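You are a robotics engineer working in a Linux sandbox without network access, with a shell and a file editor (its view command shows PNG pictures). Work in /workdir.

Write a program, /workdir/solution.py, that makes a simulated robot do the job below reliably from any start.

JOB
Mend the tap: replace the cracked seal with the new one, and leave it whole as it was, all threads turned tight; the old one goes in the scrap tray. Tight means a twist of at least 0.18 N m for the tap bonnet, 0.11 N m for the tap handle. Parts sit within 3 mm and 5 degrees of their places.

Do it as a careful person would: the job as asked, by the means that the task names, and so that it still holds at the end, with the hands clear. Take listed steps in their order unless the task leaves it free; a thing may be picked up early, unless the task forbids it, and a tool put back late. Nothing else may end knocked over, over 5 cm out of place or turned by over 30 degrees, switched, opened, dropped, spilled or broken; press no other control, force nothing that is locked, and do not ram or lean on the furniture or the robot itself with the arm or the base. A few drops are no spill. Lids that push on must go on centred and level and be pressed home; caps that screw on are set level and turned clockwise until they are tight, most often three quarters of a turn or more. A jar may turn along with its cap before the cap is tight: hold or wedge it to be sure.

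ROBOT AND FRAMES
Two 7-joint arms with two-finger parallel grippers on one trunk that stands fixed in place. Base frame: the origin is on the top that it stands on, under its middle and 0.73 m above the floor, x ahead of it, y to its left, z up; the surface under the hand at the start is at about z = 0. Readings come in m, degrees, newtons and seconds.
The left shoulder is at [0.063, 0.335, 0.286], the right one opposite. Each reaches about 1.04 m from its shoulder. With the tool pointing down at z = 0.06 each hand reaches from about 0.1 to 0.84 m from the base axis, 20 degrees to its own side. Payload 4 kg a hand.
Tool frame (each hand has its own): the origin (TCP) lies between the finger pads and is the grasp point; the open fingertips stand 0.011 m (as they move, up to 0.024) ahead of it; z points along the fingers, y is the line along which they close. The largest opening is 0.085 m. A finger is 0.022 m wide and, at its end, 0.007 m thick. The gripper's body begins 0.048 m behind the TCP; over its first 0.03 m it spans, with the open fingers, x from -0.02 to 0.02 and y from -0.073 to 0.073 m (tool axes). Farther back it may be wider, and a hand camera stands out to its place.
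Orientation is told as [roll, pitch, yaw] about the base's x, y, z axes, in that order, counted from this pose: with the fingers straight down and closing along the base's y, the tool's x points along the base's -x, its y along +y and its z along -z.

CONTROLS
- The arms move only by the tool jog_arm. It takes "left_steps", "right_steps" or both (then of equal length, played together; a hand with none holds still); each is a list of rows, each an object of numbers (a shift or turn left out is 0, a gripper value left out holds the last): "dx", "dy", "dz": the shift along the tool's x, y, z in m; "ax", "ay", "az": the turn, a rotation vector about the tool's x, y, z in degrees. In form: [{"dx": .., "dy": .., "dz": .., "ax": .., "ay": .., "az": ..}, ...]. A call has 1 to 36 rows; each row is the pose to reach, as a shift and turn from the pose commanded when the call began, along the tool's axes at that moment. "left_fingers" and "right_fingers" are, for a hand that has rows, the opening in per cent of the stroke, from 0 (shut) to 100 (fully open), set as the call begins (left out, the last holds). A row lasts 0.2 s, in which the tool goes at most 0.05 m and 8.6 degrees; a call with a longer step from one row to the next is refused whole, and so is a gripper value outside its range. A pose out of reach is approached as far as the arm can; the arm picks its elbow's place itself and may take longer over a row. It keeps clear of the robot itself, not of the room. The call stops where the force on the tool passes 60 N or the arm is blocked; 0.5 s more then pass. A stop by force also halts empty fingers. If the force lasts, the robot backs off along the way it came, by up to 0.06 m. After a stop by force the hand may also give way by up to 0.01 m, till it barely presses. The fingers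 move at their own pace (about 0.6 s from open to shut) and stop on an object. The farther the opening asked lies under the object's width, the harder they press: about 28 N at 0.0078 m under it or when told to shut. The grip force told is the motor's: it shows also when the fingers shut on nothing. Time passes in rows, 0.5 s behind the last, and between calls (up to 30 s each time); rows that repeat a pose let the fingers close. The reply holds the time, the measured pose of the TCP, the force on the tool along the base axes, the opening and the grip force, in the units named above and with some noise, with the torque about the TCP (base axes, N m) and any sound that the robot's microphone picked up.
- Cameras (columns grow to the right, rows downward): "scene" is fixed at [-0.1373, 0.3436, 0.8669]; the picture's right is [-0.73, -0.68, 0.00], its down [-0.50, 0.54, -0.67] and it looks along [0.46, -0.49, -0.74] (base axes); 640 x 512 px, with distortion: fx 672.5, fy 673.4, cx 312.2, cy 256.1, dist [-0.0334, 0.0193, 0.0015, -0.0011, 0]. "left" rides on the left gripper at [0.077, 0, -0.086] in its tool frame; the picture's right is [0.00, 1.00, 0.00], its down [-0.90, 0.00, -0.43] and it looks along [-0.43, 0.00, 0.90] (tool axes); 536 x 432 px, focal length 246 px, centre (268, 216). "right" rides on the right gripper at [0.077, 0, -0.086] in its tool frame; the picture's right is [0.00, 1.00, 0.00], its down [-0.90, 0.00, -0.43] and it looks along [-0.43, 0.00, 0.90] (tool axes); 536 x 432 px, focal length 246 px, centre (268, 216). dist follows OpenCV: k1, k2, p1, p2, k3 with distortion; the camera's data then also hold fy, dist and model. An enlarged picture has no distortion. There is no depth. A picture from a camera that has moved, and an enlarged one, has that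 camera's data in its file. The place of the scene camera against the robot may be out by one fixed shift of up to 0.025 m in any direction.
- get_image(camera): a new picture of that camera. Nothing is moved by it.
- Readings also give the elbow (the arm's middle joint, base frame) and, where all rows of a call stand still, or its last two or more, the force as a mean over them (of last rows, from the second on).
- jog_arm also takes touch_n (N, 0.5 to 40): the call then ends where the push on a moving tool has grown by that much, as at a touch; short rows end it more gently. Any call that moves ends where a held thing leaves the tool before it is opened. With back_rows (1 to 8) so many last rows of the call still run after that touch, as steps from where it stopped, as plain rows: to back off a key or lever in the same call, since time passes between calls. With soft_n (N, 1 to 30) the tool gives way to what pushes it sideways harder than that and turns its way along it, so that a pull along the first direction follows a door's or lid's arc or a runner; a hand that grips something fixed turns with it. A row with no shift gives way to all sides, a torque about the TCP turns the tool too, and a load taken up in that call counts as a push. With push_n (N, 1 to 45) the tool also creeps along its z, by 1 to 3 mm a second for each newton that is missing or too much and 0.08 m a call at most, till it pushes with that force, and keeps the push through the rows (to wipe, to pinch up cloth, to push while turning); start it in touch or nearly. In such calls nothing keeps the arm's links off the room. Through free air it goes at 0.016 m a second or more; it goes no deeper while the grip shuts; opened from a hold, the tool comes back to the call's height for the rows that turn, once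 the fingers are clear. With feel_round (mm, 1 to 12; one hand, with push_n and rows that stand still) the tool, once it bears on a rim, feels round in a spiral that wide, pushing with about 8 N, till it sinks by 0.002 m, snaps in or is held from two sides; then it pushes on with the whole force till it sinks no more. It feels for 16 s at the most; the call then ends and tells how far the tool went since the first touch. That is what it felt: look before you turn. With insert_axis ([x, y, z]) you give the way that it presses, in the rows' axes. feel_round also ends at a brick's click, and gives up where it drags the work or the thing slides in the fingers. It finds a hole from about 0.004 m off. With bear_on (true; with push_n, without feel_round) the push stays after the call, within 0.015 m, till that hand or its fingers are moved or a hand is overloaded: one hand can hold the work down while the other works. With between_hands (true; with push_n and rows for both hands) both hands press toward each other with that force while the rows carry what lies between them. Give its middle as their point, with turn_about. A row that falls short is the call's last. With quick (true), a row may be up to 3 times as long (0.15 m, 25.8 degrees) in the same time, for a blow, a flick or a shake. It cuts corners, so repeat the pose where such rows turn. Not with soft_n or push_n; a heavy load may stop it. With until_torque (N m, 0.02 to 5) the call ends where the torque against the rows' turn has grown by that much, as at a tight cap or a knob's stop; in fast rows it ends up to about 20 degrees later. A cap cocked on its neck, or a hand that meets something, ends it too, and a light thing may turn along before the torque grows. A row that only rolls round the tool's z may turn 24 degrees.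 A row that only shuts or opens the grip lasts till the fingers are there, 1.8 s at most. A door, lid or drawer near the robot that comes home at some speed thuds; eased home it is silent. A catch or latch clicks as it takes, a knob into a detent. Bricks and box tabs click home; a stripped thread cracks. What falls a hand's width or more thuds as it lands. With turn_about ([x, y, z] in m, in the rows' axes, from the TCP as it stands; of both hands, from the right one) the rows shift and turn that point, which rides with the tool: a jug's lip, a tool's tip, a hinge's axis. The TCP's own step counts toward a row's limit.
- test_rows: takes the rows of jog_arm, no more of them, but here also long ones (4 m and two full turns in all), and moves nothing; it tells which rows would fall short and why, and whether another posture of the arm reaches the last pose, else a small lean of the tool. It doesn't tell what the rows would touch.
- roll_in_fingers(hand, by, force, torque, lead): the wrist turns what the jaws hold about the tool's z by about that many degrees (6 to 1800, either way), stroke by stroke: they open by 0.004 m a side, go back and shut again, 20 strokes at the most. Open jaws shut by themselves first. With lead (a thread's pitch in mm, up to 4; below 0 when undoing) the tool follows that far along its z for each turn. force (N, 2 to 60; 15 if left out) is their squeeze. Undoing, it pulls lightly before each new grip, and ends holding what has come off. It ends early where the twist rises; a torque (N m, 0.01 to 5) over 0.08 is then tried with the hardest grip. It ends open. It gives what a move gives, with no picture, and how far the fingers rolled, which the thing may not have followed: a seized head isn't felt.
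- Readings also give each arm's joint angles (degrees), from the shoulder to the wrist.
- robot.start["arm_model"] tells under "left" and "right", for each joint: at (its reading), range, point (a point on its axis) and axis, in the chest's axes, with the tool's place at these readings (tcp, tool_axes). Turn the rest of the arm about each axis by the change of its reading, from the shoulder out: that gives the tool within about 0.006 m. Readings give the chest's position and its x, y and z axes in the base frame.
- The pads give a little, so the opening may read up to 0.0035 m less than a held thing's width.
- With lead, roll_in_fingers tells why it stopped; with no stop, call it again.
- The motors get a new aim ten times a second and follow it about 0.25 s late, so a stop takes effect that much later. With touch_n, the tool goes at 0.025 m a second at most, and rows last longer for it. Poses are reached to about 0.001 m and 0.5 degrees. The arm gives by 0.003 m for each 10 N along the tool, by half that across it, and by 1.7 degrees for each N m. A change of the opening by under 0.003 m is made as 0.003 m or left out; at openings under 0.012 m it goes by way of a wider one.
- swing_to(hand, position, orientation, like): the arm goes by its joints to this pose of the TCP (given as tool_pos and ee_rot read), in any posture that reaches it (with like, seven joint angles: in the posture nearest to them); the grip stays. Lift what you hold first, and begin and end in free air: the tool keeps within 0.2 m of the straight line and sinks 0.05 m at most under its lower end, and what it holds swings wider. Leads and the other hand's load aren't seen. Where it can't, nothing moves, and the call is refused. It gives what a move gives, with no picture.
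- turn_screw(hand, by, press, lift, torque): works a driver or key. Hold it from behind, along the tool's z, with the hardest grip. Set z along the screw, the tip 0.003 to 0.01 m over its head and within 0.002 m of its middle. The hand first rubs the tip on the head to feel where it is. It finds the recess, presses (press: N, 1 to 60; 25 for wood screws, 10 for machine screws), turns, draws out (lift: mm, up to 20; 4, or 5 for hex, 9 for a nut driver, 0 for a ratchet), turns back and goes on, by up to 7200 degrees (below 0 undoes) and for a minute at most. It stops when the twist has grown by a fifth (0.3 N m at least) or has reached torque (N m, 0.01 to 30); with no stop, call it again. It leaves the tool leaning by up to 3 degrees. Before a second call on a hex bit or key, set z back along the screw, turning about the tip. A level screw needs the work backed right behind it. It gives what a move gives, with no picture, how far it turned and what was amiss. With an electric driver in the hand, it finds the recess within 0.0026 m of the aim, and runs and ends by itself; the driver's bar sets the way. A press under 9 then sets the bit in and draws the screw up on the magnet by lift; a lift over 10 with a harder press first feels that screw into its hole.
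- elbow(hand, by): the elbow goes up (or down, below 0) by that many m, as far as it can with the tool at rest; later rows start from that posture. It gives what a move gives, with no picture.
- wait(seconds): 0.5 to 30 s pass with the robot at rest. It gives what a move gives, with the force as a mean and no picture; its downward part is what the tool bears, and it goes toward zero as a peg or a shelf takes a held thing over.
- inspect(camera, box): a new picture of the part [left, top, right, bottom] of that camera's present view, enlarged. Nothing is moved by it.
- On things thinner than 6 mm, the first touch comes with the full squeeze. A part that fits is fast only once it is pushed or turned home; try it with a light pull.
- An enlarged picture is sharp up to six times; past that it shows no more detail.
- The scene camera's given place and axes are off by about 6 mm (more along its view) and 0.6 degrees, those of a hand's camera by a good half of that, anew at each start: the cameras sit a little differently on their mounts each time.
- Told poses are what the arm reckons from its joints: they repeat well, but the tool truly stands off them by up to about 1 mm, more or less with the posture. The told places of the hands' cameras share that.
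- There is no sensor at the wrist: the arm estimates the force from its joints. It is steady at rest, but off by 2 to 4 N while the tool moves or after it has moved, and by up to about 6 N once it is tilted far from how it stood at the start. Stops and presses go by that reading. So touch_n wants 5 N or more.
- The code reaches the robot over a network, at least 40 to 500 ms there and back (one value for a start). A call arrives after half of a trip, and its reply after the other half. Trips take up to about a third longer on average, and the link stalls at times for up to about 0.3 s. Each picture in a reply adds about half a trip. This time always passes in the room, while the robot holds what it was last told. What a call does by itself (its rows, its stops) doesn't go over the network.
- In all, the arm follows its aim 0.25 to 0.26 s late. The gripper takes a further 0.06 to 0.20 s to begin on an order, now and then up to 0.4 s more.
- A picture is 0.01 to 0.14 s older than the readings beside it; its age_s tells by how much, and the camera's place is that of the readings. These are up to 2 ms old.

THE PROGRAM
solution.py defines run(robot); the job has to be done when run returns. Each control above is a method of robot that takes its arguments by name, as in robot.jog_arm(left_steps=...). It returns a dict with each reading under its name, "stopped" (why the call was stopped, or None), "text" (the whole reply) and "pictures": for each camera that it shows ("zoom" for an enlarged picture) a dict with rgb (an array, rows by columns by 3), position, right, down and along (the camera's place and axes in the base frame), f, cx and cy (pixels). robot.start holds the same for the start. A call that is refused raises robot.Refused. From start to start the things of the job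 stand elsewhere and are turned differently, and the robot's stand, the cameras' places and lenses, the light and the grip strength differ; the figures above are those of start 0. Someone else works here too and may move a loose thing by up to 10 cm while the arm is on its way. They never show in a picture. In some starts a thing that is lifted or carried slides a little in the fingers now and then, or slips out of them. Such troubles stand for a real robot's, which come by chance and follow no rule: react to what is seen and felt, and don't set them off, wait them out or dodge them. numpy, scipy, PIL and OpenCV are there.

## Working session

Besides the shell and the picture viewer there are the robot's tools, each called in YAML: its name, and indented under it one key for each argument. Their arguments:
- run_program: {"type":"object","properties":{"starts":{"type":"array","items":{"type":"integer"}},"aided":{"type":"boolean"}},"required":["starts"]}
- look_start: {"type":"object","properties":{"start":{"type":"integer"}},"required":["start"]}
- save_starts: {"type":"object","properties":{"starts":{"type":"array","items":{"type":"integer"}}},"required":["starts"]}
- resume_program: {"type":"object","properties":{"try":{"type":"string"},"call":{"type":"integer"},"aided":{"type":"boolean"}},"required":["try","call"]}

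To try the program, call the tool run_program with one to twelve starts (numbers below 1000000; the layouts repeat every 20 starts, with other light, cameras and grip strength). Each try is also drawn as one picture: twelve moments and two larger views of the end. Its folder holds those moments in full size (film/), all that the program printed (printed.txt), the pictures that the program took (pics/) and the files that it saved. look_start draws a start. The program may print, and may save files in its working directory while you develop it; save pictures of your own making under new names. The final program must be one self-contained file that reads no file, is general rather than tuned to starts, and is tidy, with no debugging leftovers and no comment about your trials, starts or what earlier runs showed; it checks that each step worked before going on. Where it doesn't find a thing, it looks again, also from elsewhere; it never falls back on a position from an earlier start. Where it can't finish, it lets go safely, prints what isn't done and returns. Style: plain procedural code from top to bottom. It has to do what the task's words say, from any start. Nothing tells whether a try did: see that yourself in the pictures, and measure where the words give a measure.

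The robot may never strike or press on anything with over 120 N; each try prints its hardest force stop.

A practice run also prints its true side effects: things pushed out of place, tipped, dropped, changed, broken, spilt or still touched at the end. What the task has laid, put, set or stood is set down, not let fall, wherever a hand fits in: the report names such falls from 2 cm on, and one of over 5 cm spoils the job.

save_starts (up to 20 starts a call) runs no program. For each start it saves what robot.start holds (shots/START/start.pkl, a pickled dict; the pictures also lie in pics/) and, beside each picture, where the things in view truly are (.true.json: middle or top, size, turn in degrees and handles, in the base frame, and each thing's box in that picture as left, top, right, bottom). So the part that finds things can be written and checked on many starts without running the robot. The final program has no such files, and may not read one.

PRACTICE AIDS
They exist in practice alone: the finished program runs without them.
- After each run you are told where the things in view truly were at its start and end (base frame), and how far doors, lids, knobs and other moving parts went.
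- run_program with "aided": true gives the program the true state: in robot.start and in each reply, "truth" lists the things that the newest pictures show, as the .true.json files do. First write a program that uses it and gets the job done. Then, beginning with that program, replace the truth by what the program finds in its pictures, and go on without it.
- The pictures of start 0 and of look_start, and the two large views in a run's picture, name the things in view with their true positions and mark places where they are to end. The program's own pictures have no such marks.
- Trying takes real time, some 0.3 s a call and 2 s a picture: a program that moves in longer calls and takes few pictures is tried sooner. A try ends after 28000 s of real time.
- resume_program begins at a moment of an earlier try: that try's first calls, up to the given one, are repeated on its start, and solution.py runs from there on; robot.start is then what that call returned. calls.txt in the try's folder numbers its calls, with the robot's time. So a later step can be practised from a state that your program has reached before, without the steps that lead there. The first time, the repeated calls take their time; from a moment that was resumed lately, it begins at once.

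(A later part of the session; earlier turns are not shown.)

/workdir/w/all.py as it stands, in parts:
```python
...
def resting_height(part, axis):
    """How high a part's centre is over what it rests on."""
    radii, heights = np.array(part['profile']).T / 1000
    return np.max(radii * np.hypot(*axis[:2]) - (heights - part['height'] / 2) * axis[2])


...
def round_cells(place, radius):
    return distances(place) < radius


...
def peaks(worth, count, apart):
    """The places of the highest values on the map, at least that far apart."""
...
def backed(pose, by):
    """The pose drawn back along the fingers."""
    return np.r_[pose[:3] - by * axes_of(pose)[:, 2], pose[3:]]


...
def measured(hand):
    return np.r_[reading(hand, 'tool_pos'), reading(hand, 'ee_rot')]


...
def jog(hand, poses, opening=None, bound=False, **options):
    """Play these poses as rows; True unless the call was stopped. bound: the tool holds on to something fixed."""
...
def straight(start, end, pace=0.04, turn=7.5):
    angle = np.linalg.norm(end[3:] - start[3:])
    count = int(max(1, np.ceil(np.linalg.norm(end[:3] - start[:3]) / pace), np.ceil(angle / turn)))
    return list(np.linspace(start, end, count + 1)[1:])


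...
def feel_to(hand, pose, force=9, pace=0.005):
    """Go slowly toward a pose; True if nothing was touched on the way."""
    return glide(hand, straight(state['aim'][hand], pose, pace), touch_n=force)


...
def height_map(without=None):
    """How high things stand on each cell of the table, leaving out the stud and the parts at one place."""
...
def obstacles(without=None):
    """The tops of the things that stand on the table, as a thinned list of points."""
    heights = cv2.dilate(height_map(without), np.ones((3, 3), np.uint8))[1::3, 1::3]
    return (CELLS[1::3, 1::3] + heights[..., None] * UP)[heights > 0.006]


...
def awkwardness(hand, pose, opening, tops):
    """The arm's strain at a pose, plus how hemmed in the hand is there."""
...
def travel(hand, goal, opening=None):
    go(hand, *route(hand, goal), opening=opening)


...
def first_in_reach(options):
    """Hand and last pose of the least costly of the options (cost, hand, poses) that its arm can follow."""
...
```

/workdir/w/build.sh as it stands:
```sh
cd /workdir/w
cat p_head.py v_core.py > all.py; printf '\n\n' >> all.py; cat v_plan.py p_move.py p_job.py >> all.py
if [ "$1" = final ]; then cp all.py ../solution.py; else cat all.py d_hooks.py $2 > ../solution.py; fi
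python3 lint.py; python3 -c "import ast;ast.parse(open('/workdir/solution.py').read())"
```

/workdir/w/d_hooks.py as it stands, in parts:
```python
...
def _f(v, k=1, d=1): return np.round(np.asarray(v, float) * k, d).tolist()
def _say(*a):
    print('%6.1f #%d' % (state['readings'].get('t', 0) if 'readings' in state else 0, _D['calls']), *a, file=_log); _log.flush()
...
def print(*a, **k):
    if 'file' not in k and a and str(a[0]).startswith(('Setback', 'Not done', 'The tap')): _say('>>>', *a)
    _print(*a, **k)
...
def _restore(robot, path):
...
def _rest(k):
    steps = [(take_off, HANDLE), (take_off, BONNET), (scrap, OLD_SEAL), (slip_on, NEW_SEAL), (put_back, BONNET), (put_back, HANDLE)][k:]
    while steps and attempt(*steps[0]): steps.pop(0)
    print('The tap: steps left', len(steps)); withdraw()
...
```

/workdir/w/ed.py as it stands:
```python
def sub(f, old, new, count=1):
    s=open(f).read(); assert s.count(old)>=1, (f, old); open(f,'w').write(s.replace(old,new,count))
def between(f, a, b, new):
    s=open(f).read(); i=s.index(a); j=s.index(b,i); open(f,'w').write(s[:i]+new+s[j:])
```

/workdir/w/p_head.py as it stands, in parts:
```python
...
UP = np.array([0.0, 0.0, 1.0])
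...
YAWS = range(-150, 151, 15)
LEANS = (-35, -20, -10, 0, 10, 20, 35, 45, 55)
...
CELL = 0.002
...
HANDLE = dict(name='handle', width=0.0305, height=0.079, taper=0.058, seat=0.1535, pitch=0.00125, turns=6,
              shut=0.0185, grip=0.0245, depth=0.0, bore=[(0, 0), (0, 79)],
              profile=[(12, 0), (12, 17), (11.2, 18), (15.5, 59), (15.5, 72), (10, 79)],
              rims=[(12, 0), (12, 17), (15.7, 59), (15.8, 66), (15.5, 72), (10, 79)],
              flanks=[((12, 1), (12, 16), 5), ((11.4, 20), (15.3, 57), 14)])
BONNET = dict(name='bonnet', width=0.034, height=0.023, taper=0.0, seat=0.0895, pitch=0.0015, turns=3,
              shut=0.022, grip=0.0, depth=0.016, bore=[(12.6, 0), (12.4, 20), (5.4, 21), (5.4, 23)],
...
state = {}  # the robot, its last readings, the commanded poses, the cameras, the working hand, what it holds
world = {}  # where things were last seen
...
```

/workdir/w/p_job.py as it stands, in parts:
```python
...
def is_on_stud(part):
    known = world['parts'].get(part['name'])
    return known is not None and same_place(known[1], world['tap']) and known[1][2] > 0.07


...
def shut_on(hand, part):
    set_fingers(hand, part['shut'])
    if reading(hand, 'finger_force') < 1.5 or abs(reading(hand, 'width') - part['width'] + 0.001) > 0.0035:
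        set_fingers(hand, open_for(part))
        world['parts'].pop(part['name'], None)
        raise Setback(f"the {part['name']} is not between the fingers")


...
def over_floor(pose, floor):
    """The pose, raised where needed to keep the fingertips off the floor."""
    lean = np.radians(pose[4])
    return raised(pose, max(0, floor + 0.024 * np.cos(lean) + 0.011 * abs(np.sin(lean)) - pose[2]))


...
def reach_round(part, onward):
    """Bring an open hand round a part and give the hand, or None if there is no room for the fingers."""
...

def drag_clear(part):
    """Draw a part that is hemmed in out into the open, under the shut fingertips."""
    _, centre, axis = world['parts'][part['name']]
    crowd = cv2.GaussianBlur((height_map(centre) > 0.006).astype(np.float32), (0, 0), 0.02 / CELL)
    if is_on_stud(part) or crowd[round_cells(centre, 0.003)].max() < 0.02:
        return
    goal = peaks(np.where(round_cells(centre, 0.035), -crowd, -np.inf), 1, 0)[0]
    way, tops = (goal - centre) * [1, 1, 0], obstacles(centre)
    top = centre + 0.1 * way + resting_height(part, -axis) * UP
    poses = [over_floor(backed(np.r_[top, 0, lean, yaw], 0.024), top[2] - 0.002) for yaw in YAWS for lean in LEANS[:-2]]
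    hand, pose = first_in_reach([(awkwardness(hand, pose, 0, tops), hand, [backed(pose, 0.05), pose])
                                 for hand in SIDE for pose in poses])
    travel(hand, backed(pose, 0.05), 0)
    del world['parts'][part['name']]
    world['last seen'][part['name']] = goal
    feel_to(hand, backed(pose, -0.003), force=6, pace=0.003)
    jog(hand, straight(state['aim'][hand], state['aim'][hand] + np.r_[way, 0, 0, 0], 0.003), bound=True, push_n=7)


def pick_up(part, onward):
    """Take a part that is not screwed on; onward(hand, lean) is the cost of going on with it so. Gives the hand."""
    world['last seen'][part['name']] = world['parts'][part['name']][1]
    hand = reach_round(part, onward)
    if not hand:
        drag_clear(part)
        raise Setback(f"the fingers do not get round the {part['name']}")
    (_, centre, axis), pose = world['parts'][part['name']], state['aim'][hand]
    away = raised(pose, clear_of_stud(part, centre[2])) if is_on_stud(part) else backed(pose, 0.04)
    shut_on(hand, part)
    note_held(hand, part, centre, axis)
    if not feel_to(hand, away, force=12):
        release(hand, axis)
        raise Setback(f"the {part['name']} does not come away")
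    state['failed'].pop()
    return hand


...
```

View /workdir/w/m.png

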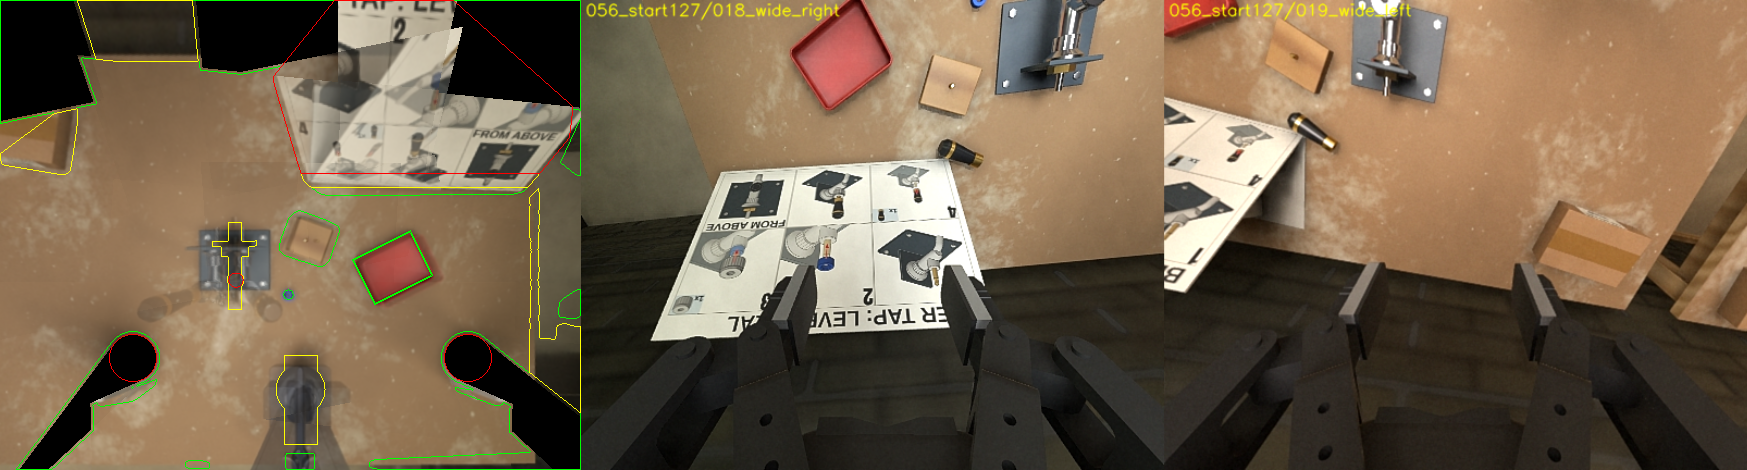

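```bash
cd /workdir/w; python3 - <<'E'
from ed import *
between('p_job.py', 'def drag_clear(part):', 'def pick_up(part, onward):', '''def press_on(part, top):
    """Set the shut fingertips on this point of a part's top; gives the hand."""
    tops = obstacles(world['parts'][part['name']][1])
    poses = [over_floor(backed(np.r_[top, 0, lean, yaw], 0.024), top[2] - 0.002) for yaw in YAWS for lean in LEANS[:-2]]
    hand, pose = first_in_reach([(awkwardness(hand, pose, 0, tops), hand, [backed(pose, 0.05), pose])
                                 for hand in SIDE for pose in poses])
    travel(hand, backed(pose, 0.05), 0)
    feel_to(hand, backed(pose, -0.003), force=6, pace=0.003)
    return hand


def drag_clear(part):
    """Draw a part that is hemmed in out into the open: a lying handle by its foot, else under the fingertips."""
    _, centre, axis = world['parts'][part['name']]
    crowd = cv2.GaussianBlur((height_map(centre) > 0.006).astype(np.float32), (0, 0), 0.02 / CELL)
    if is_on_stud(part) or crowd[round_cells(centre, 0.003)].max() < 0.02:
        return
    goal = peaks(np.where(round_cells(centre, 0.035), -crowd, -np.inf), 1, 0)[0]
    way = np.r_[(goal - centre)[:2], 0, 0, 0, 0]
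    if part is HANDLE and abs(axis[2]) < 0.5 and (hand := reach_round(HANDLE_FOOT, lambda hand, lean: 0)):
        shut_on(hand, HANDLE_FOOT)
        feel_to(hand, state['aim'][hand] + way)
    else:
        hand = press_on(part, centre + 0.1 * way[:3] + resting_height(part, -axis) * UP)
        jog(hand, straight(state['aim'][hand], state['aim'][hand] + way, 0.003), bound=True, push_n=7)
    del world['parts'][part['name']]
    world['last seen'][part['name']] = goal


''')
sub('p_head.py', "BONNET = dict(", "HANDLE_FOOT = dict(HANDLE, width=0.024, shut=0.016, grip=-0.031)  # the same part, taken by its other end\nBONNET = dict(")
E
cat > e56.py <<'E'
def _resume(robot, path):
    _restore(robot, path); state['readings'] = state['robot'].wait(seconds=0.5); state['aim'] = {k: measured(k) for k in SIDE}
def run(robot):
  try:
    _resume(robot, '/workdir/runs/056_start127/ck_343.pkl')
    _rest(5); _say('tap', _f(world['tap'], 1000))
  except Exception: _say(_tb.format_exc()); print(_tb.format_exc()[-900:])
E
sh build.sh x e56.py
```

```text
undefined set() unused {None} long [] lines 1581
```

resume_program:
  try: "056_start127"
  call: 343

```text
start 127: the program ran to its end; ended at 1098 s after 205 calls; force stops 0; side effects: none; picture: runs/057_start127/film.png
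truly, at the start (base frame, m): new seal middle [0.19, 0.024, 0.006], turned 90.0 degrees; tap bonnet middle [0.22, 0.13, 0.089], turned -90.0 degrees; tap handle middle [0.22, 0.13, 0.154], turned -90.0 degrees; drip scrap top [0.242, -0.185, 0.004], turned -63.0 degrees; leaflet middle [0.5, -0.232, 0.133], turned -93.0 degrees; handle rest middle [0.3, -0.019, 0.017], turned -110.0 degrees
truly, at the end (base frame, m): tap bonnet middle [0.22, 0.13, 0.089], turned -107.0 degrees; tap handle middle [0.22, 0.13, 0.154], turned -52.0 degrees; cracked seal middle [0.245, -0.184, 0.01], turned -90.0 degrees; drip scrap top [0.242, -0.185, 0.004], turned -63.0 degrees
Setback: the fingers do not get round the handle.
The tap: steps left 0
```

```bash
cd /workdir/runs; head -32 057_start127/log.txt | cut -c1-170; grep "plan\|test" 057_start127/log.txt | sed -n '3,22p' | cut -c1-120
```

```text
 697.3 #344 STEP ['handle']
 697.3 #345 plan right [220.0, 131.0, 178.0] [0.0, 0.0, 20.0] cost 0.7
 697.3 #345 put_on_stud ['handle']
 697.3 #345 pick_up ['handle']
 697.3 #345 drag_clear ['handle']
 697.3 #345 peaks [([402.0, 36.0], -0.01)]
 697.3 #346   test right hand would fall short: row 4, 5 (row 4: joint 6 at its end (1 is at the shoulder); short by 0.0 m and 17.0 degrees; another 
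 697.3 #347   jog r travel 21 [277.6, -549.8, 421.7] [0.0, 0.0, -100.0] F [1.0, -0.9, -0.9] Tz -0.07 w 47.6 0.1 el 0.63  
 703.8 #348    swing_to right [0.05, -0.33, 0.71] [280.2, -550.4, 420.2] [-57.4, 0.2, -11.9, 85.6, -0.2, 94.4, 125.5] 
 709.8 #349 plan left [421.0, 29.0, 27.0] [0.0, 45.0, 63.7] cost 15.3
 709.8 #350   jog l travel 4 [325.0, 411.4, 375.2] [-0.1, 3.5, 89.6] F [1.1, 1.4, -1.2] Tz 0.0 w 37.7 0.0 el 0.71  
 713.0 #351   jog l travel 4 [368.6, 270.5, 329.7] [0.4, 6.9, 79.5] F [2.3, 1.7, 0.5] Tz -0.1 w 37.7 0.0 el 0.71  
 714.6 #352   jog l travel 4 [413.9, 130.6, 284.8] [0.0, 10.2, 68.7] F [-0.6, 1.9, -0.3] Tz 0.0 w 37.7 0.1 el 0.69  
 716.1 #353   jog l travel 4 [436.0, 61.3, 262.6] [-0.3, 24.9, 63.5] F [1.4, 2.0, 0.4] Tz 0.04 w 37.7 0.0 el 0.66  
 717.6 #354   jog l travel 4 [436.4, 61.2, 222.9] [-0.4, 45.1, 63.2] F [0.4, 2.2, -0.2] Tz -0.1 w 37.7 0.0 el 0.61  
 719.2 #355   jog l travel 4 [435.5, 61.0, 62.4] [0.2, 45.3, 63.9] F [0.7, 3.2, -0.2] Tz 0.11 w 37.7 0.0 el 0.52  
 720.9 #356   jog l travel 1 [436.7, 60.4, 62.6] [0.1, 45.2, 63.9] F [1.0, 2.5, 0.0] Tz -0.07 w 37.7 0.0 el 0.51  
 722.5 #357 see handle match 0.71 [405.7, -0.8, 14.3] [-0.44, -0.89, 0.06] moved [-1.2, -2.3, 0.0] err None 001_see_handle
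 722.5 #358   jog l reach_rou 2 [435.7, 59.2, 63.4] [0.1, 45.2, 63.9] F [0.9, 2.6, -0.1] Tz 0.08 w 37.7 0.0 el 0.52  
 724.1 #359   jog l feel_to 11 [419.4, 26.7, 27.2] [0.1, 45.2, 63.9] F [1.4, 2.2, 0.1] Tz -0.04 w 37.7 0.1 el 0.49  
 727.0 #360 see handle match 0.67 [406.4, -0.7, 14.5] [-0.45, -0.89, 0.07] moved [0.7, 0.1, 0.2] err None 002_see_handle
 727.0 #361   jog l reach_rou 2 [419.6, 27.1, 26.1] [-0.5, 44.8, 63.0] F [0.9, 2.9, -0.2] Tz -0.06 w 37.7 0.2 el 0.49  
 728.6 #362   jog l feel_to 1 [420.4, 27.4, 27.4] [-0.4, 44.8, 63.0] F [0.9, 2.8, 0.7] Tz 0.01 w 37.7 0.1 el 0.49  
 729.5 #363   jog l set_finge 1 [420.5, 27.5, 27.4] [0.2, 45.2, 63.4] F [0.7, 2.0, -0.5] Tz -0.1 w 24.9 23.7 el 0.49  
 731.4 #364   jog l feel_to 7 [415.7, 62.0, 27.3] [0.2, 45.2, 63.5] F [0.4, 2.6, -0.2] Tz 0.07 w 24.9 22.9 el 0.49  
 733.5 #364 >>> Setback: the fingers do not get round the handle.
 733.5 #364 free_the_hand []
 733.5 #365   jog l set_finge 1 [415.7, 62.0, 27.3] [0.2, 45.2, 63.4] F [0.4, 2.6, -0.2] Tz 0.07 w 38.0 0.0 el 0.49  
 734.6 #366   jog l feel_to 12 [434.7, 99.6, 69.8] [0.1, 45.1, 63.4] F [0.9, 2.7, -0.3] Tz -0.04 w 38.0 0.1 el 0.52  
 737.7 #366 look_for ['handle']
 737.7 #367   jog l overlook 4 [434.1, 99.5, 129.3] [0.3, 31.7, 63.9] F [1.0, 2.3, -0.3] Tz -0.05 w 60.0 0.1 el 0.61  
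 739.5 #368   jog l overlook 4 [423.3, 118.2, 161.3] [0.1, 11.7, 56.8] F [1.7, 1.7, 0.4] Tz 0.02 w 60.0 0.0 el 0.66  
 709.8 #349 plan left [421.0, 29.0, 27.0] [0.0, 45.0, 63.7] cost 15.3
 769.6 #385 plan right [394.0, 6.0, 130.0] [0.0, 0.0, 0.0] cost 1.7
 775.6 #388 plan right [394.0, 6.0, 130.0] [0.0, 0.0, -45.0] cost 2.2
 786.2 #391 plan right [394.0, 6.0, 130.0] [0.0, 0.0, -45.0] cost 3.7
 795.0 #394 plan right [220.0, 131.0, 178.0] [0.0, 0.0, 20.0] cost 0.7
 807.8 #396 plan left [392.0, 15.0, 28.0] [0.0, 35.0, 63.7] cost 152.3
 831.7 #413 plan left [158.0, -40.0, 28.0] [0.0, 33.0, 75.0] cost 32.8
 860.7 #427 plan left [157.0, -40.0, 28.0] [0.0, -35.0, 73.8] cost 23.8
 880.9 #441 plan left [175.0, -10.0, 65.0] [0.0, 52.4, 30.0] cost 6.3
 913.6 #461 plan right [164.0, -16.0, 64.0] [0.0, 0.0, 0.0] cost 0.0
 929.3 #472 plan right [220.0, 131.0, 186.0] [0.0, -0.3, 20.0] cost 0.1
```

```bash
cd /workdir/w; sh build.sh; cp all.py all_058.py
```

```text
undefined set() unused {None} long [] lines 1581
```

run_program:
  starts: [131,132,133,134,135,136,137,138,182,159,146,145]

```text
start 131: the program ran to its end; ended at 785 s after 399 calls; force stops 0; side effects: none; picture: runs/058_start131/film.png
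truly, at the start (base frame, m): new seal middle [0.153, 0.238, 0.006], turned 155.0 degrees; tap bonnet middle [0.27, 0.13, 0.089], turned -90.0 degrees; tap handle middle [0.27, 0.13, 0.154], turned -90.0 degrees; drip scrap top [0.226, -0.207, 0.004], turned -71.0 degrees; leaflet middle [0.521, -0.218, 0.133], turned -73.0 degrees; handle rest middle [0.251, -0.037, 0.017], turned -74.0 degrees; scrap tray middle [0.226, -0.207, 0.013], turned -71.0 degrees
truly, at the end (base frame, m): tap bonnet middle [0.27, 0.13, 0.089], turned -106.0 degrees; tap handle middle [0.27, 0.13, 0.154], turned -87.0 degrees; cracked seal middle [0.23, -0.207, 0.01], turned -105.0 degrees; drip scrap top [0.226, -0.207, 0.004], turned -71.0 degrees
The tap is mended.

start 132: the program ran to its end; ended at 820 s after 404 calls; force stops 0; side effects: none; picture: runs/058_start132/film.png
truly, at the start (base frame, m): new seal middle [0.102, 0.173, 0.006], turned 116.0 degrees; tap bonnet middle [0.17, 0.13, 0.089], turned -90.0 degrees; tap handle middle [0.17, 0.13, 0.154], turned -90.0 degrees; drip scrap top [0.216, -0.16, 0.004], turned -123.0 degrees; leaflet middle [0.455, -0.241, 0.133], turned -82.0 degrees
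truly, at the end (base frame, m): new seal middle [0.17, 0.13, 0.091], turned 143.0 degrees; tap bonnet middle [0.17, 0.13, 0.089], turned 176.0 degrees; tap handle middle [0.17, 0.13, 0.154], turned -82.0 degrees; cracked seal middle [0.217, -0.161, 0.01], turned -105.0 degrees; drip scrap top [0.216, -0.16, 0.004], turned -123.0 degrees; tap spares carton middle [0.46, 0.55, 0.028], turned -98.0 degrees
Setback: the bonnet is not where it should be.
The tap is mended.

start 133: the program ran to its end; ended at 1171 s after 547 calls; force stops 0; side effects: none; picture: runs/058_start133/film.png
truly, at the start (base frame, m): new seal middle [0.243, 0.218, 0.006], turned -176.0 degrees; tap bonnet middle [0.27, 0.08, 0.089], turned -90.0 degrees; tap handle middle [0.27, 0.08, 0.154], turned -90.0 degrees; drip scrap top [0.245, -0.182, 0.004], turned -96.0 degrees; leaflet middle [0.496, -0.265, 0.133], turned -95.0 degrees; handle rest middle [0.204, -0.049, 0.017], turned -76.0 degrees; scrap tray middle [0.245, -0.182, 0.013], turned -96.0 degrees
truly, at the end (base frame, m): tap bonnet middle [0.27, 0.08, 0.089], turned -107.0 degrees; tap handle middle [0.27, 0.08, 0.154], turned 91.0 degrees; cracked seal middle [0.246, -0.182, 0.01], turned -90.0 degrees; drip scrap top [0.245, -0.182, 0.004], turned -96.0 degrees
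239 stopped in row 4 (right hand): the held thing left the tool; the commanded pose is now the measured  ['heard: thud']
Setback: the handle has slipped out of the fingers.
The tap is mended.

start 134: the program ran to its end; ended at 1195 s after 606 calls; force stops 0; side effects: none; picture: runs/058_start134/film.png
truly, at the start (base frame, m): new seal middle [0.311, 0.221, 0.006], turned -112.0 degrees; tap bonnet middle [0.17, 0.18, 0.089], turned -90.0 degrees; tap handle middle [0.17, 0.18, 0.154], turned -90.0 degrees; drip scrap top [0.189, -0.107, 0.004], turned -72.0 degrees; tap spares carton middle [0.46, 0.6, 0.028], turned -98.0 degrees; leaflet middle [0.481, -0.196, 0.133], turned -87.0 degrees; handle rest middle [0.153, 0.052, 0.017], turned -115.0 degrees
truly, at the end (base frame, m): new seal middle [0.171, 0.18, 0.091], turned 15.0 degrees; tap bonnet middle [0.17, 0.18, 0.089], turned -46.0 degrees; tap handle middle [0.17, 0.18, 0.154], turned -89.0 degrees; cracked seal middle [0.191, -0.107, 0.01], turned -90.0 degrees; drip scrap top [0.189, -0.107, 0.004], turned -72.0 degrees; tap spares carton middle [0.46, 0.6, 0.028], turned -98.0 degrees
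321 stopped in row 7 (right hand): the held thing left the tool; the commanded pose is now the measured  ['heard: thud']
Setback: the bonnet has slipped out of the fingers.
434 stopped in row 10 (right hand): the held thing left the tool; the commanded pose is now the measured ['heard: thud']
Setback: the new seal has slipped out of the fingers.
Setback: the bonnet does not get down to its place.
718 stopped in row 7 (right hand): the held thing left the tool; the commanded pose is now the measured  ['heard: thud']
Setback: the bonnet has slipped out of the fingers.
799 stopped in row 4 (right hand): the held thing left the tool; the commanded pose is now the measured  []
Setback: the bonnet has slipped out of the fingers.
The tap is mended.

start 135: the program ran to its end; ended at 738 s after 364 calls; force stops 0; side effects: none; picture: runs/058_start135/film.png
truly, at the start (base frame, m): new seal middle [0.311, 0.2, 0.006], turned 49.0 degrees; tap bonnet middle [0.32, 0.08, 0.089], turned -90.0 degrees; tap handle middle [0.32, 0.08, 0.154], turned -90.0 degrees; drip scrap top [0.245, -0.197, 0.004], turned -86.0 degrees; leaflet middle [0.565, -0.287, 0.133], turned -83.0 degrees; handle rest middle [0.25, -0.041, 0.017], turned -77.0 degrees; scrap tray middle [0.245, -0.197, 0.013], turned -86.0 degrees
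truly, at the end (base frame, m): tap bonnet middle [0.32, 0.08, 0.089], turned -108.0 degrees; tap handle middle [0.32, 0.08, 0.154], turned -83.0 degrees; cracked seal middle [0.247, -0.197, 0.01], turned -105.0 degrees; drip scrap top [0.245, -0.197, 0.004], turned -86.0 degrees
The tap is mended.

start 136: the program ran to its end; ended at 794 s after 407 calls; force stops 0; side effects: none; picture: runs/058_start136/film.png
truly, at the start (base frame, m): new seal middle [0.311, 0.286, 0.006], turned -171.0 degrees; tap bonnet middle [0.17, 0.13, 0.089], turned -90.0 degrees; tap handle middle [0.17, 0.13, 0.154], turned -90.0 degrees; drip scrap top [0.209, -0.21, 0.004], turned -111.0 degrees; tap spares carton middle [0.46, 0.55, 0.028], turned -98.0 degrees; leaflet middle [0.424, -0.154, 0.133], turned -94.0 degrees
truly, at the end (base frame, m): tap bonnet middle [0.17, 0.13, 0.089], turned 6.0 degrees; tap handle middle [0.17, 0.13, 0.154], turned 38.0 degrees; cracked seal middle [0.211, -0.209, 0.01], turned -91.0 degrees; drip scrap top [0.209, -0.21, 0.004], turned -111.0 degrees
The tap is mended.

start 137: the program ran to its end; ended at 702 s after 382 calls; force stops 0; side effects: none; picture: runs/058_start137/film.png
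truly, at the start (base frame, m): new seal middle [0.138, 0.263, 0.006], turned 29.0 degrees; tap bonnet middle [0.22, 0.18, 0.089], turned -90.0 degrees; tap handle middle [0.22, 0.18, 0.154], turned -90.0 degrees; drip scrap top [0.246, -0.161, 0.004], turned -70.0 degrees; leaflet middle [0.479, -0.09, 0.133], turned -98.0 degrees
truly, at the end (base frame, m): new seal middle [0.22, 0.18, 0.091], turned 88.0 degrees; tap bonnet middle [0.22, 0.18, 0.089], turned -112.0 degrees; tap handle middle [0.22, 0.18, 0.154], turned -88.0 degrees; cracked seal middle [0.244, -0.161, 0.01], turned 121.0 degrees; drip scrap top [0.246, -0.161, 0.004], turned -70.0 degrees
555 stopped in row 2 (right hand): it sank and bears again, or is held from two sides; the commanded pos ['the right tool went since the first touch: [-0.0007, -0.0005, -0.0047]']
The tap is mended.

start 138: the program ran to its end; ended at 764 s after 399 calls; force stops 0; side effects: none; picture: runs/058_start138/film.png
truly, at the start (base frame, m): new seal middle [0.344, 0.264, 0.006], turned -58.0 degrees; tap bonnet middle [0.32, 0.08, 0.089], turned -90.0 degrees; tap handle middle [0.32, 0.08, 0.154], turned -90.0 degrees; drip scrap top [0.303, -0.243, 0.004], turned -125.0 degrees
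truly, at the end (base frame, m): tap bonnet middle [0.32, 0.08, 0.089], turned -104.0 degrees; tap handle middle [0.32, 0.08, 0.154], turned -85.0 degrees; cracked seal middle [0.305, -0.242, 0.01], turned -120.0 degrees; drip scrap top [0.303, -0.243, 0.004], turned -125.0 degrees
The tap is mended.

start 182: the program ran to its end; ended at 769 s after 687 calls; force stops 0; side effects: drip worn is still touched; picture: runs/058_start182/film.png
truly, at the start (base frame, m): new seal middle [0.249, 0.154, 0.006], turned -32.0 degrees; tap bonnet middle [0.12, -0.02, 0.089], turned -90.0 degrees; tap handle middle [0.12, -0.02, 0.154], turned -90.0 degrees; drip scrap top [0.18, -0.334, 0.004], turned -97.0 degrees; leaflet middle [0.383, -0.314, 0.133], turned -81.0 degrees
truly, at the end (base frame, m): new seal middle [0.249, 0.154, 0.006], turned -32.0 degrees; tap bonnet middle [0.324, 0.097, 0.012], turned -28.0 degrees; tap handle middle [0.257, -0.008, 0.015], turned 172.0 degrees; cracked seal middle [0.169, -0.262, 0.168], turned 27.0 degrees; drip scrap top [0.18, -0.334, 0.004], turned -97.0 degrees; handle rest middle [0.182, -0.191, 0.017], turned -110.0 degrees; scrap tray middle [0.18, -0.334, 0.013], turned -97.0 degrees; leaflet middle [0.383, -0.314, 0.133], turned -81.0 degrees
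202 stopped in row 13 (left hand): the held thing left the tool; the commanded pose is now the measured  ['heard: thud']
Setback: the handle has slipped out of the fingers.
Setback: the left arm did not get to where it was sent.
Setback: neither arm has a clear way to the place.
Setback: neither arm has a clear way to the place.
Setback: neither arm has a clear way to the place.
Setback: neither arm has a clear way to the place.
Setback: neither arm has a clear way to the place.
Setback: neither arm has a clear way to the place.
Setback: neither arm has a clear way to the place.
Setback: neither arm has a clear way to the place.
Setback: neither arm has a clear way to the place.
Not done: scrap the cracked seal, fit the new seal, screw on the bonnet, screw on the handle.
Setback while withdrawing: neither arm has a clear way to the place.
Setback while withdrawing: neither arm has a clear way to the place.
Setback while withdrawing: neither arm has a clear way to the place.

start 159: the program ran to its end; ended at 721 s after 372 calls; force stops 0; side effects: none; picture: runs/058_start159/film.png
truly, at the start (base frame, m): new seal middle [0.168, 0.253, 0.006], turned 86.0 degrees; tap bonnet middle [0.22, 0.08, 0.089], turned -90.0 degrees; tap handle middle [0.22, 0.08, 0.154], turned -90.0 degrees; drip scrap top [0.253, -0.236, 0.004], turned -99.0 degrees; tap spares carton middle [0.51, 0.5, 0.028], turned -98.0 degrees
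truly, at the end (base frame, m): tap bonnet middle [0.22, 0.08, 0.089], turned -106.0 degrees; tap handle middle [0.22, 0.08, 0.154], turned -82.0 degrees; cracked seal middle [0.254, -0.235, 0.01], turned -99.0 degrees; drip scrap top [0.253, -0.236, 0.004], turned -99.0 degrees
The tap is mended.

start 146: the program ran to its end; ended at 673 s after 346 calls; force stops 0; side effects: none; picture: runs/058_start146/film.png
truly, at the start (base frame, m): new seal middle [0.256, 0.282, 0.006], turned 162.0 degrees; tap bonnet middle [0.32, 0.08, 0.089], turned -90.0 degrees; tap handle middle [0.32, 0.08, 0.154], turned -90.0 degrees; drip scrap top [0.28, -0.257, 0.004], turned -82.0 degrees; leaflet middle [0.588, -0.209, 0.133], turned -91.0 degrees; handle rest middle [0.21, -0.053, 0.017], turned -53.0 degrees; scrap tray middle [0.28, -0.257, 0.013], turned -82.0 degrees
truly, at the end (base frame, m): tap bonnet middle [0.32, 0.08, 0.089], turned -106.0 degrees; tap handle middle [0.32, 0.08, 0.154], turned -80.0 degrees; cracked seal middle [0.283, -0.256, 0.01], turned -105.0 degrees; drip scrap top [0.28, -0.257, 0.004], turned -82.0 degrees
The tap is mended.

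start 145: the program ran to its end; ended at 832 s after 371 calls; force stops 0; side effects: none; picture: runs/058_start145/film.png
truly, at the start (base frame, m): new seal middle [0.314, 0.225, 0.006], turned 98.0 degrees; tap bonnet middle [0.27, 0.03, 0.089], turned -90.0 degrees; tap handle middle [0.27, 0.03, 0.154], turned -90.0 degrees; drip scrap top [0.27, -0.259, 0.004], turned -102.0 degrees; leaflet middle [0.504, -0.353, 0.133], turned -94.0 degrees; handle rest middle [0.178, -0.115, 0.017], turned -101.0 degrees; scrap tray middle [0.27, -0.259, 0.013], turned -102.0 degrees
truly, at the end (base frame, m): tap bonnet middle [0.27, 0.03, 0.089], turned 3.0 degrees; tap handle middle [0.27, 0.03, 0.154], turned -79.0 degrees; cracked seal middle [0.272, -0.26, 0.01], turned -90.0 degrees; drip scrap top [0.27, -0.26, 0.004], turned -102.0 degrees; leaflet middle [0.504, -0.353, 0.133], turned -94.0 degrees
The tap is mended.
```

```bash
cd /workdir/runs; n=$(grep -n "did not get" 058_start182/log.txt | head -1 | cut -d: -f1); sed -n "$((n-32)),$((n+14))p" 058_start182/log.txt | cut -c1-250; ls 058_start182/ck*
```

```text
 355.5 #155 peaks [([324.0, 98.0], 0.27), ([362.0, 16.0], 0.27), ([364.0, 66.0], 0.25), ([340.0, 146.0], 0.23), ([380.0, 114.0], 0.22), ([408.0, 36.0], 0.22)]
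 355.5 #156 plan left [324.0, 98.0, 28.0] [0.0, 0.2, 15.0] cost 0.1
 355.5 #157   jog l travel 15 [323.4, 98.2, 68.0] [0.0, 0.2, 14.8] F [0.0, 0.9, -0.5] Tz 0.08 w 34.0 41.8 el 0.65  
 359.9 #158 held bonnet match 0.73 [0.3, 0.0, 16.2] [-0.8, 0.3] was [-0.1, -0.0, 16.5] [0.2, -0.2] err None 049_held_bonnet
 359.9 #159   jog l bring_ove 2 [324.0, 96.9, 68.0] [0.0, -0.9, 14.8] F [-0.5, 1.6, 0.7] Tz -0.01 w 34.0 41.5 el 0.65  
 361.1 #160   jog l feel_to 16 [324.1, 97.7, 28.1] [0.0, -0.9, 14.8] F [-0.5, 0.4, 1.8] Tz 0.08 w 34.0 41.8 el 0.63 stopped in row 16 (left hand): the force on the tool changed by as much as was asked; the commanded pose now lies on the row's line, a
 365.0 #161   jog l set_finge 1 [324.0, 97.7, 28.0] [0.0, -0.9, 14.8] F [-0.6, -0.3, 1.4] Tz 0.09 w 47.4 0.1 el 0.63  
 366.0 #162   jog l set_down 3 [324.1, 97.5, 78.2] [0.0, -0.9, 14.8] F [0.4, 0.2, -1.5] Tz -0.16 w 47.4 0.1 el 0.65  
 367.2 #163 see bonnet match 0.80 [324.2, 97.6, 11.5] [0.0, 0.0, 1.0] moved [0.2, -0.4, 0.0] err None 050_see_bonnet
 367.2 #163 STEP ['cracked seal']
 367.2 #163 scrap ['cracked seal']
 367.2 #163 pick_up ['cracked seal']
 367.2 #164 plan left [120.0, -20.0, 112.0] [0.0, 0.0, 0.0] cost 1.6
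 367.2 #165   jog l travel 11 [120.8, -20.7, 162.9] [0.2, 0.0, 0.1] F [0.0, 0.1, 2.2] Tz 0.11 w 34.0 0.1 el 0.68  
 371.4 #166 see cracked seal match 0.83 [119.9, -19.9, 91.5] [0.01, -0.0, 1.0] moved [-0.3, -0.0, 0.0] err None 051_see_cracked_seal
 371.4 #167   jog l reach_rou 2 [120.1, -19.9, 163.2] [0.2, 0.1, 0.2] F [0.9, -0.1, 0.5] Tz 0.09 w 34.0 0.1 el 0.68  
 372.6 #168   jog l feel_to 11 [120.2, -19.5, 112.5] [0.3, 0.1, 0.2] F [-0.8, 1.3, 1.1] Tz 0.18 w 34.0 0.2 el 0.67  
 375.5 #169 see cracked seal match 0.75 [120.0, -19.9, 91.7] [0.01, -0.0, 1.0] moved [0.0, -0.0, 0.1] err None 052_see_cracked_seal
 375.5 #170   jog l reach_rou 2 [120.2, -19.8, 112.9] [0.2, 0.1, 0.2] F [-1.0, 1.3, 0.8] Tz 0.17 w 34.0 0.0 el 0.67  
 376.7 #171   jog l feel_to 1 [120.5, -20.7, 112.7] [-0.3, 0.1, 0.1] F [-0.5, 1.9, 0.1] Tz 0.07 w 34.0 0.0 el 0.67  
 377.5 #172   jog l set_finge 1 [120.5, -20.8, 112.5] [-0.3, 0.0, 0.1] F [-0.4, 1.8, 0.0] Tz 0.08 w 20.7 20.2 el 0.67  
 378.7 #173   jog l feel_to 11 [119.7, -19.9, 166.1] [-0.3, 0.0, 0.1] F [0.7, 1.5, -0.8] Tz -0.15 w 20.7 20.1 el 0.69  
 381.5 #174 held cracked seal match 0.83 [0.5, -0.1, 19.3] [-0.1, -0.2] was [0.5, 0.0, 20.8] [-0.6, -0.4] err None 053_held_cracked_seal
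 381.5 #175   test left hand would fall short: row 3, 4, 5, 6 (row 3: the arm would meet the other arm; short by 0.076 m and 36.0 degrees; another po
 381.5 #176   test left hand would fall short: row 3, 4, 5, 6 (row 3: the arm would meet the other arm; short by 0.073 m and 31.0 degrees; another po
 381.5 #177   test left hand would fall short: row 3, 4, 5, 6 (row 3: the arm would meet the other arm; short by 0.139 m and 52.0 degrees; another po
 381.5 #178   test left hand would fall short: row 3, 4, 5, 6 (row 3: the arm would meet the other arm; short by 0.117 m and 34.0 degrees; no clear p
 381.5 #179   test left hand would fall short: row 3, 4, 5, 6 (row 3: the arm would meet the other arm; short by 0.054 m and 24.0 degrees; another po
 381.5 #180 plan left [184.0, -332.0, 30.0] [0.0, -10.1, 150.0] cost 11.8
 381.5 #181   jog l travel 25 [169.9, -263.3, 189.1] [-0.2, -7.6, 116.8] F [-0.8, 1.4, 0.1] Tz -0.07 w 20.7 20.0 el 0.52  
 389.5 #182   jog l travel 6 [170.4, -264.1, 187.7] [-0.2, -7.6, 117.3] F [-1.0, 1.2, 0.2] Tz 0.02 w 20.7 20.5 el 0.52  
 390.3 #183   jog l travel 6 [170.2, -264.1, 188.0] [-0.1, -7.6, 117.3] F [-1.2, 1.1, 0.4] Tz 0.02 w 20.7 20.7 el 0.52  
 391.1 #183 >>> Setback: the left arm did not get to where it was sent.
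 391.1 #183 free_the_hand []
 391.1 #184   jog l feel_to 12 [170.2, -264.1, 187.9] [-0.2, -7.6, 117.3] F [-1.2, 1.1, 0.4] Tz 0.01 w 20.7 20.3 el 0.52  
 391.9 #185 held cracked seal match 0.85 [0.2, 0.8, 20.0] [0.1, -0.2] was [0.5, 0.0, 19.3] [-0.1, -0.2] err None 054_held_cracked_seal
 391.9 #185 put_aside ['left', 'left']
 391.9 #185 peaks [([354.0, 6.0], 0.24), ([400.0, 26.0], 0.23), ([334.0, 198.0], 0.2), ([422.0, 72.0], 0.19), ([382.0, 182.0], 0.18), ([422.0, 122.0], 0.18)]
 391.9 #186   test left hand would fall short: row 1, 2 (row 1: the arm would meet the other arm; short by 0.038 m and 0.0 degrees; another posture o
 391.9 #187   test left hand would fall short: row 1, 2 (row 1: the arm would meet the other arm; short by 0.058 m and 0.0 degrees; another posture o
 391.9 #188   test left hand would fall short: row 1, 2 (row 1: the arm would meet the other arm; short by 0.078 m and 0.0 degrees; another posture o
 391.9 #189   test left hand would fall short: row 1, 2 (row 1: the arm would meet the other arm; short by 0.058 m and 0.0 degrees; another posture o
 391.9 #190   test left hand would fall short: row 1, 2 (row 1: the arm would meet the other arm; short by 0.058 m and 0.0 degrees; another posture o
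 391.9 #191   test left hand would fall short: row 1, 2 (row 1: the arm would meet the other arm; short by 0.018 m and 0.0 degrees; another posture o
 391.9 #192   test left hand would fall short: row 1, 2 (row 1: the arm would meet the other arm; short by 0.018 m and 0.0 degrees; another posture o
 391.9 #193   test left hand would fall short: row 1, 2 (row 1: the arm would meet the other arm; short by 0.078 m and 0.0 degrees; another posture o
 391.9 #194   test left hand would fall short: row 1, 2 (row 1: the arm would meet the other arm; short by 0.018 m and 0.0 degrees; another posture o
058_start182/ck_120.pkl
058_start182/ck_163.pkl
058_start182/ck_37.pkl
```

```bash
cd /workdir/runs; for d in 056_start162 048_start122 048_start142 047_start102 037_start82 035_start42 040_start62 041_start62; do [ -f $d/log.txt ] || continue; echo == $d; awk '/STEP ..cracked/{f=1} /STEP ..new/{f=0} f' $d/log.txt | grep -A3 "plan left \[1[6-9][0-9].0, -3\|plan left \[20[0-9].0, -3\|plan right \[1[6-9][0-9].0, -3" | grep "plan\|travel" | cut -c1-125; awk '/STEP ..cracked/{f=1} /STEP ..new/{f=0} f' $d/log.txt | grep -c "test"; grep "swing_to right" $d/log.txt | tail -1 | cut -c1-140; done; grep "swing_to right" 058_start182/log.txt | tail -1 | cut -c1-140; grep "jog r" 058_start182/log.txt | tail -1 | cut -c1-140
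```

```text
== 056_start162
 338.6 #167 plan left [184.0, -331.0, 30.0] [0.0, -10.0, 150.0] cost 11.6
 338.6 #168   jog l travel 25 [169.2, -266.8, 188.1] [-0.1, -8.1, 118.6] F [1.3, 1.0, -2.1] Tz 0.39 w 20.9 10.7 el 0.52  
 347.0 #169   jog l travel 6 [183.7, -330.7, 110.6] [0.1, -10.2, 149.9] F [1.1, 0.0, -2.0] Tz 0.11 w 20.9 11.3 el 0.42  
4
  14.7 #11    swing_to right [0.05, -0.33, 0.71] [280.0, -550.3, 420.5] [-34.6, -0.8, 10.6, 86.5, 0.1, 94.0, 125.3] 
== 048_start122
 304.1 #162 plan left [196.0, -332.0, 29.0] [0.0, -0.5, 150.0] cost 12.6
 304.1 #163   jog l travel 18 [181.7, -272.3, 188.7] [0.1, -0.4, 121.3] F [-0.5, 0.5, -0.5] Tz 0.15 w 20.8 8.2 el 0.55  
 312.2 #164   jog l travel 7 [196.0, -331.4, 109.6] [0.1, -0.5, 150.0] F [-1.0, -0.5, -0.4] Tz -0.11 w 20.8 7.7 el 0.46  
 380.9 #211 plan left [182.0, -332.0, 30.0] [0.0, -0.7, 150.0] cost 1.2
 380.9 #212   jog l travel 28 [181.7, -332.4, 110.2] [0.1, -0.8, 149.9] F [0.0, -0.2, -0.9] Tz 0.13 w 19.5 4.6 el 0.46  
6
== 048_start142
 333.4 #162 plan left [195.0, -331.0, 29.0] [0.0, 0.1, 150.0] cost 12.1
 333.4 #163   jog l travel 18 [181.1, -272.1, 188.1] [-0.1, -0.1, 121.3] F [-1.2, -0.8, 1.1] Tz -0.02 w 20.9 14.1 el 0.55  
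 342.2 #164   jog l travel 7 [195.3, -330.9, 108.3] [-0.1, 0.0, 150.0] F [0.9, -1.5, 0.6] Tz 0.0 w 20.9 15.3 el 0.46  
6
  14.4 #11    swing_to right [0.05, -0.33, 0.71] [280.2, -549.8, 420.2] [-36.7, -0.5, 8.2, 86.3, 0.3, 94.3, 125.1] 
== 037_start82
63
1824.6 #1076    swing_to right [0.05, -0.33, 0.71] [280.4, -549.1, 420.1] [-35.9, -0.8, 8.8, 86.6, 0.3, 93.9, 124.8] 
== 035_start42
0
 529.4 #272    swing_to right [0.06, -0.33, 0.71] [280.0, -550.6, 419.6] [-58.5, 0.0, -13.0, 85.9, -0.1, 94.0, 125.4] 
 268.7 #122    swing_to right [0.05, -0.33, 0.71] [280.2, -550.4, 420.2] [-38.1, -0.5, 7.2, 86.3, 0.0, 94.1, 125.5] 
 255.1 #121   jog r travel 20 [280.4, -550.0, 420.8] [0.0, 0.2, -100.2] F [0.3, 1.2, 0.0] Tz -0.02 w 59.9 0.0 el 0.58  
```

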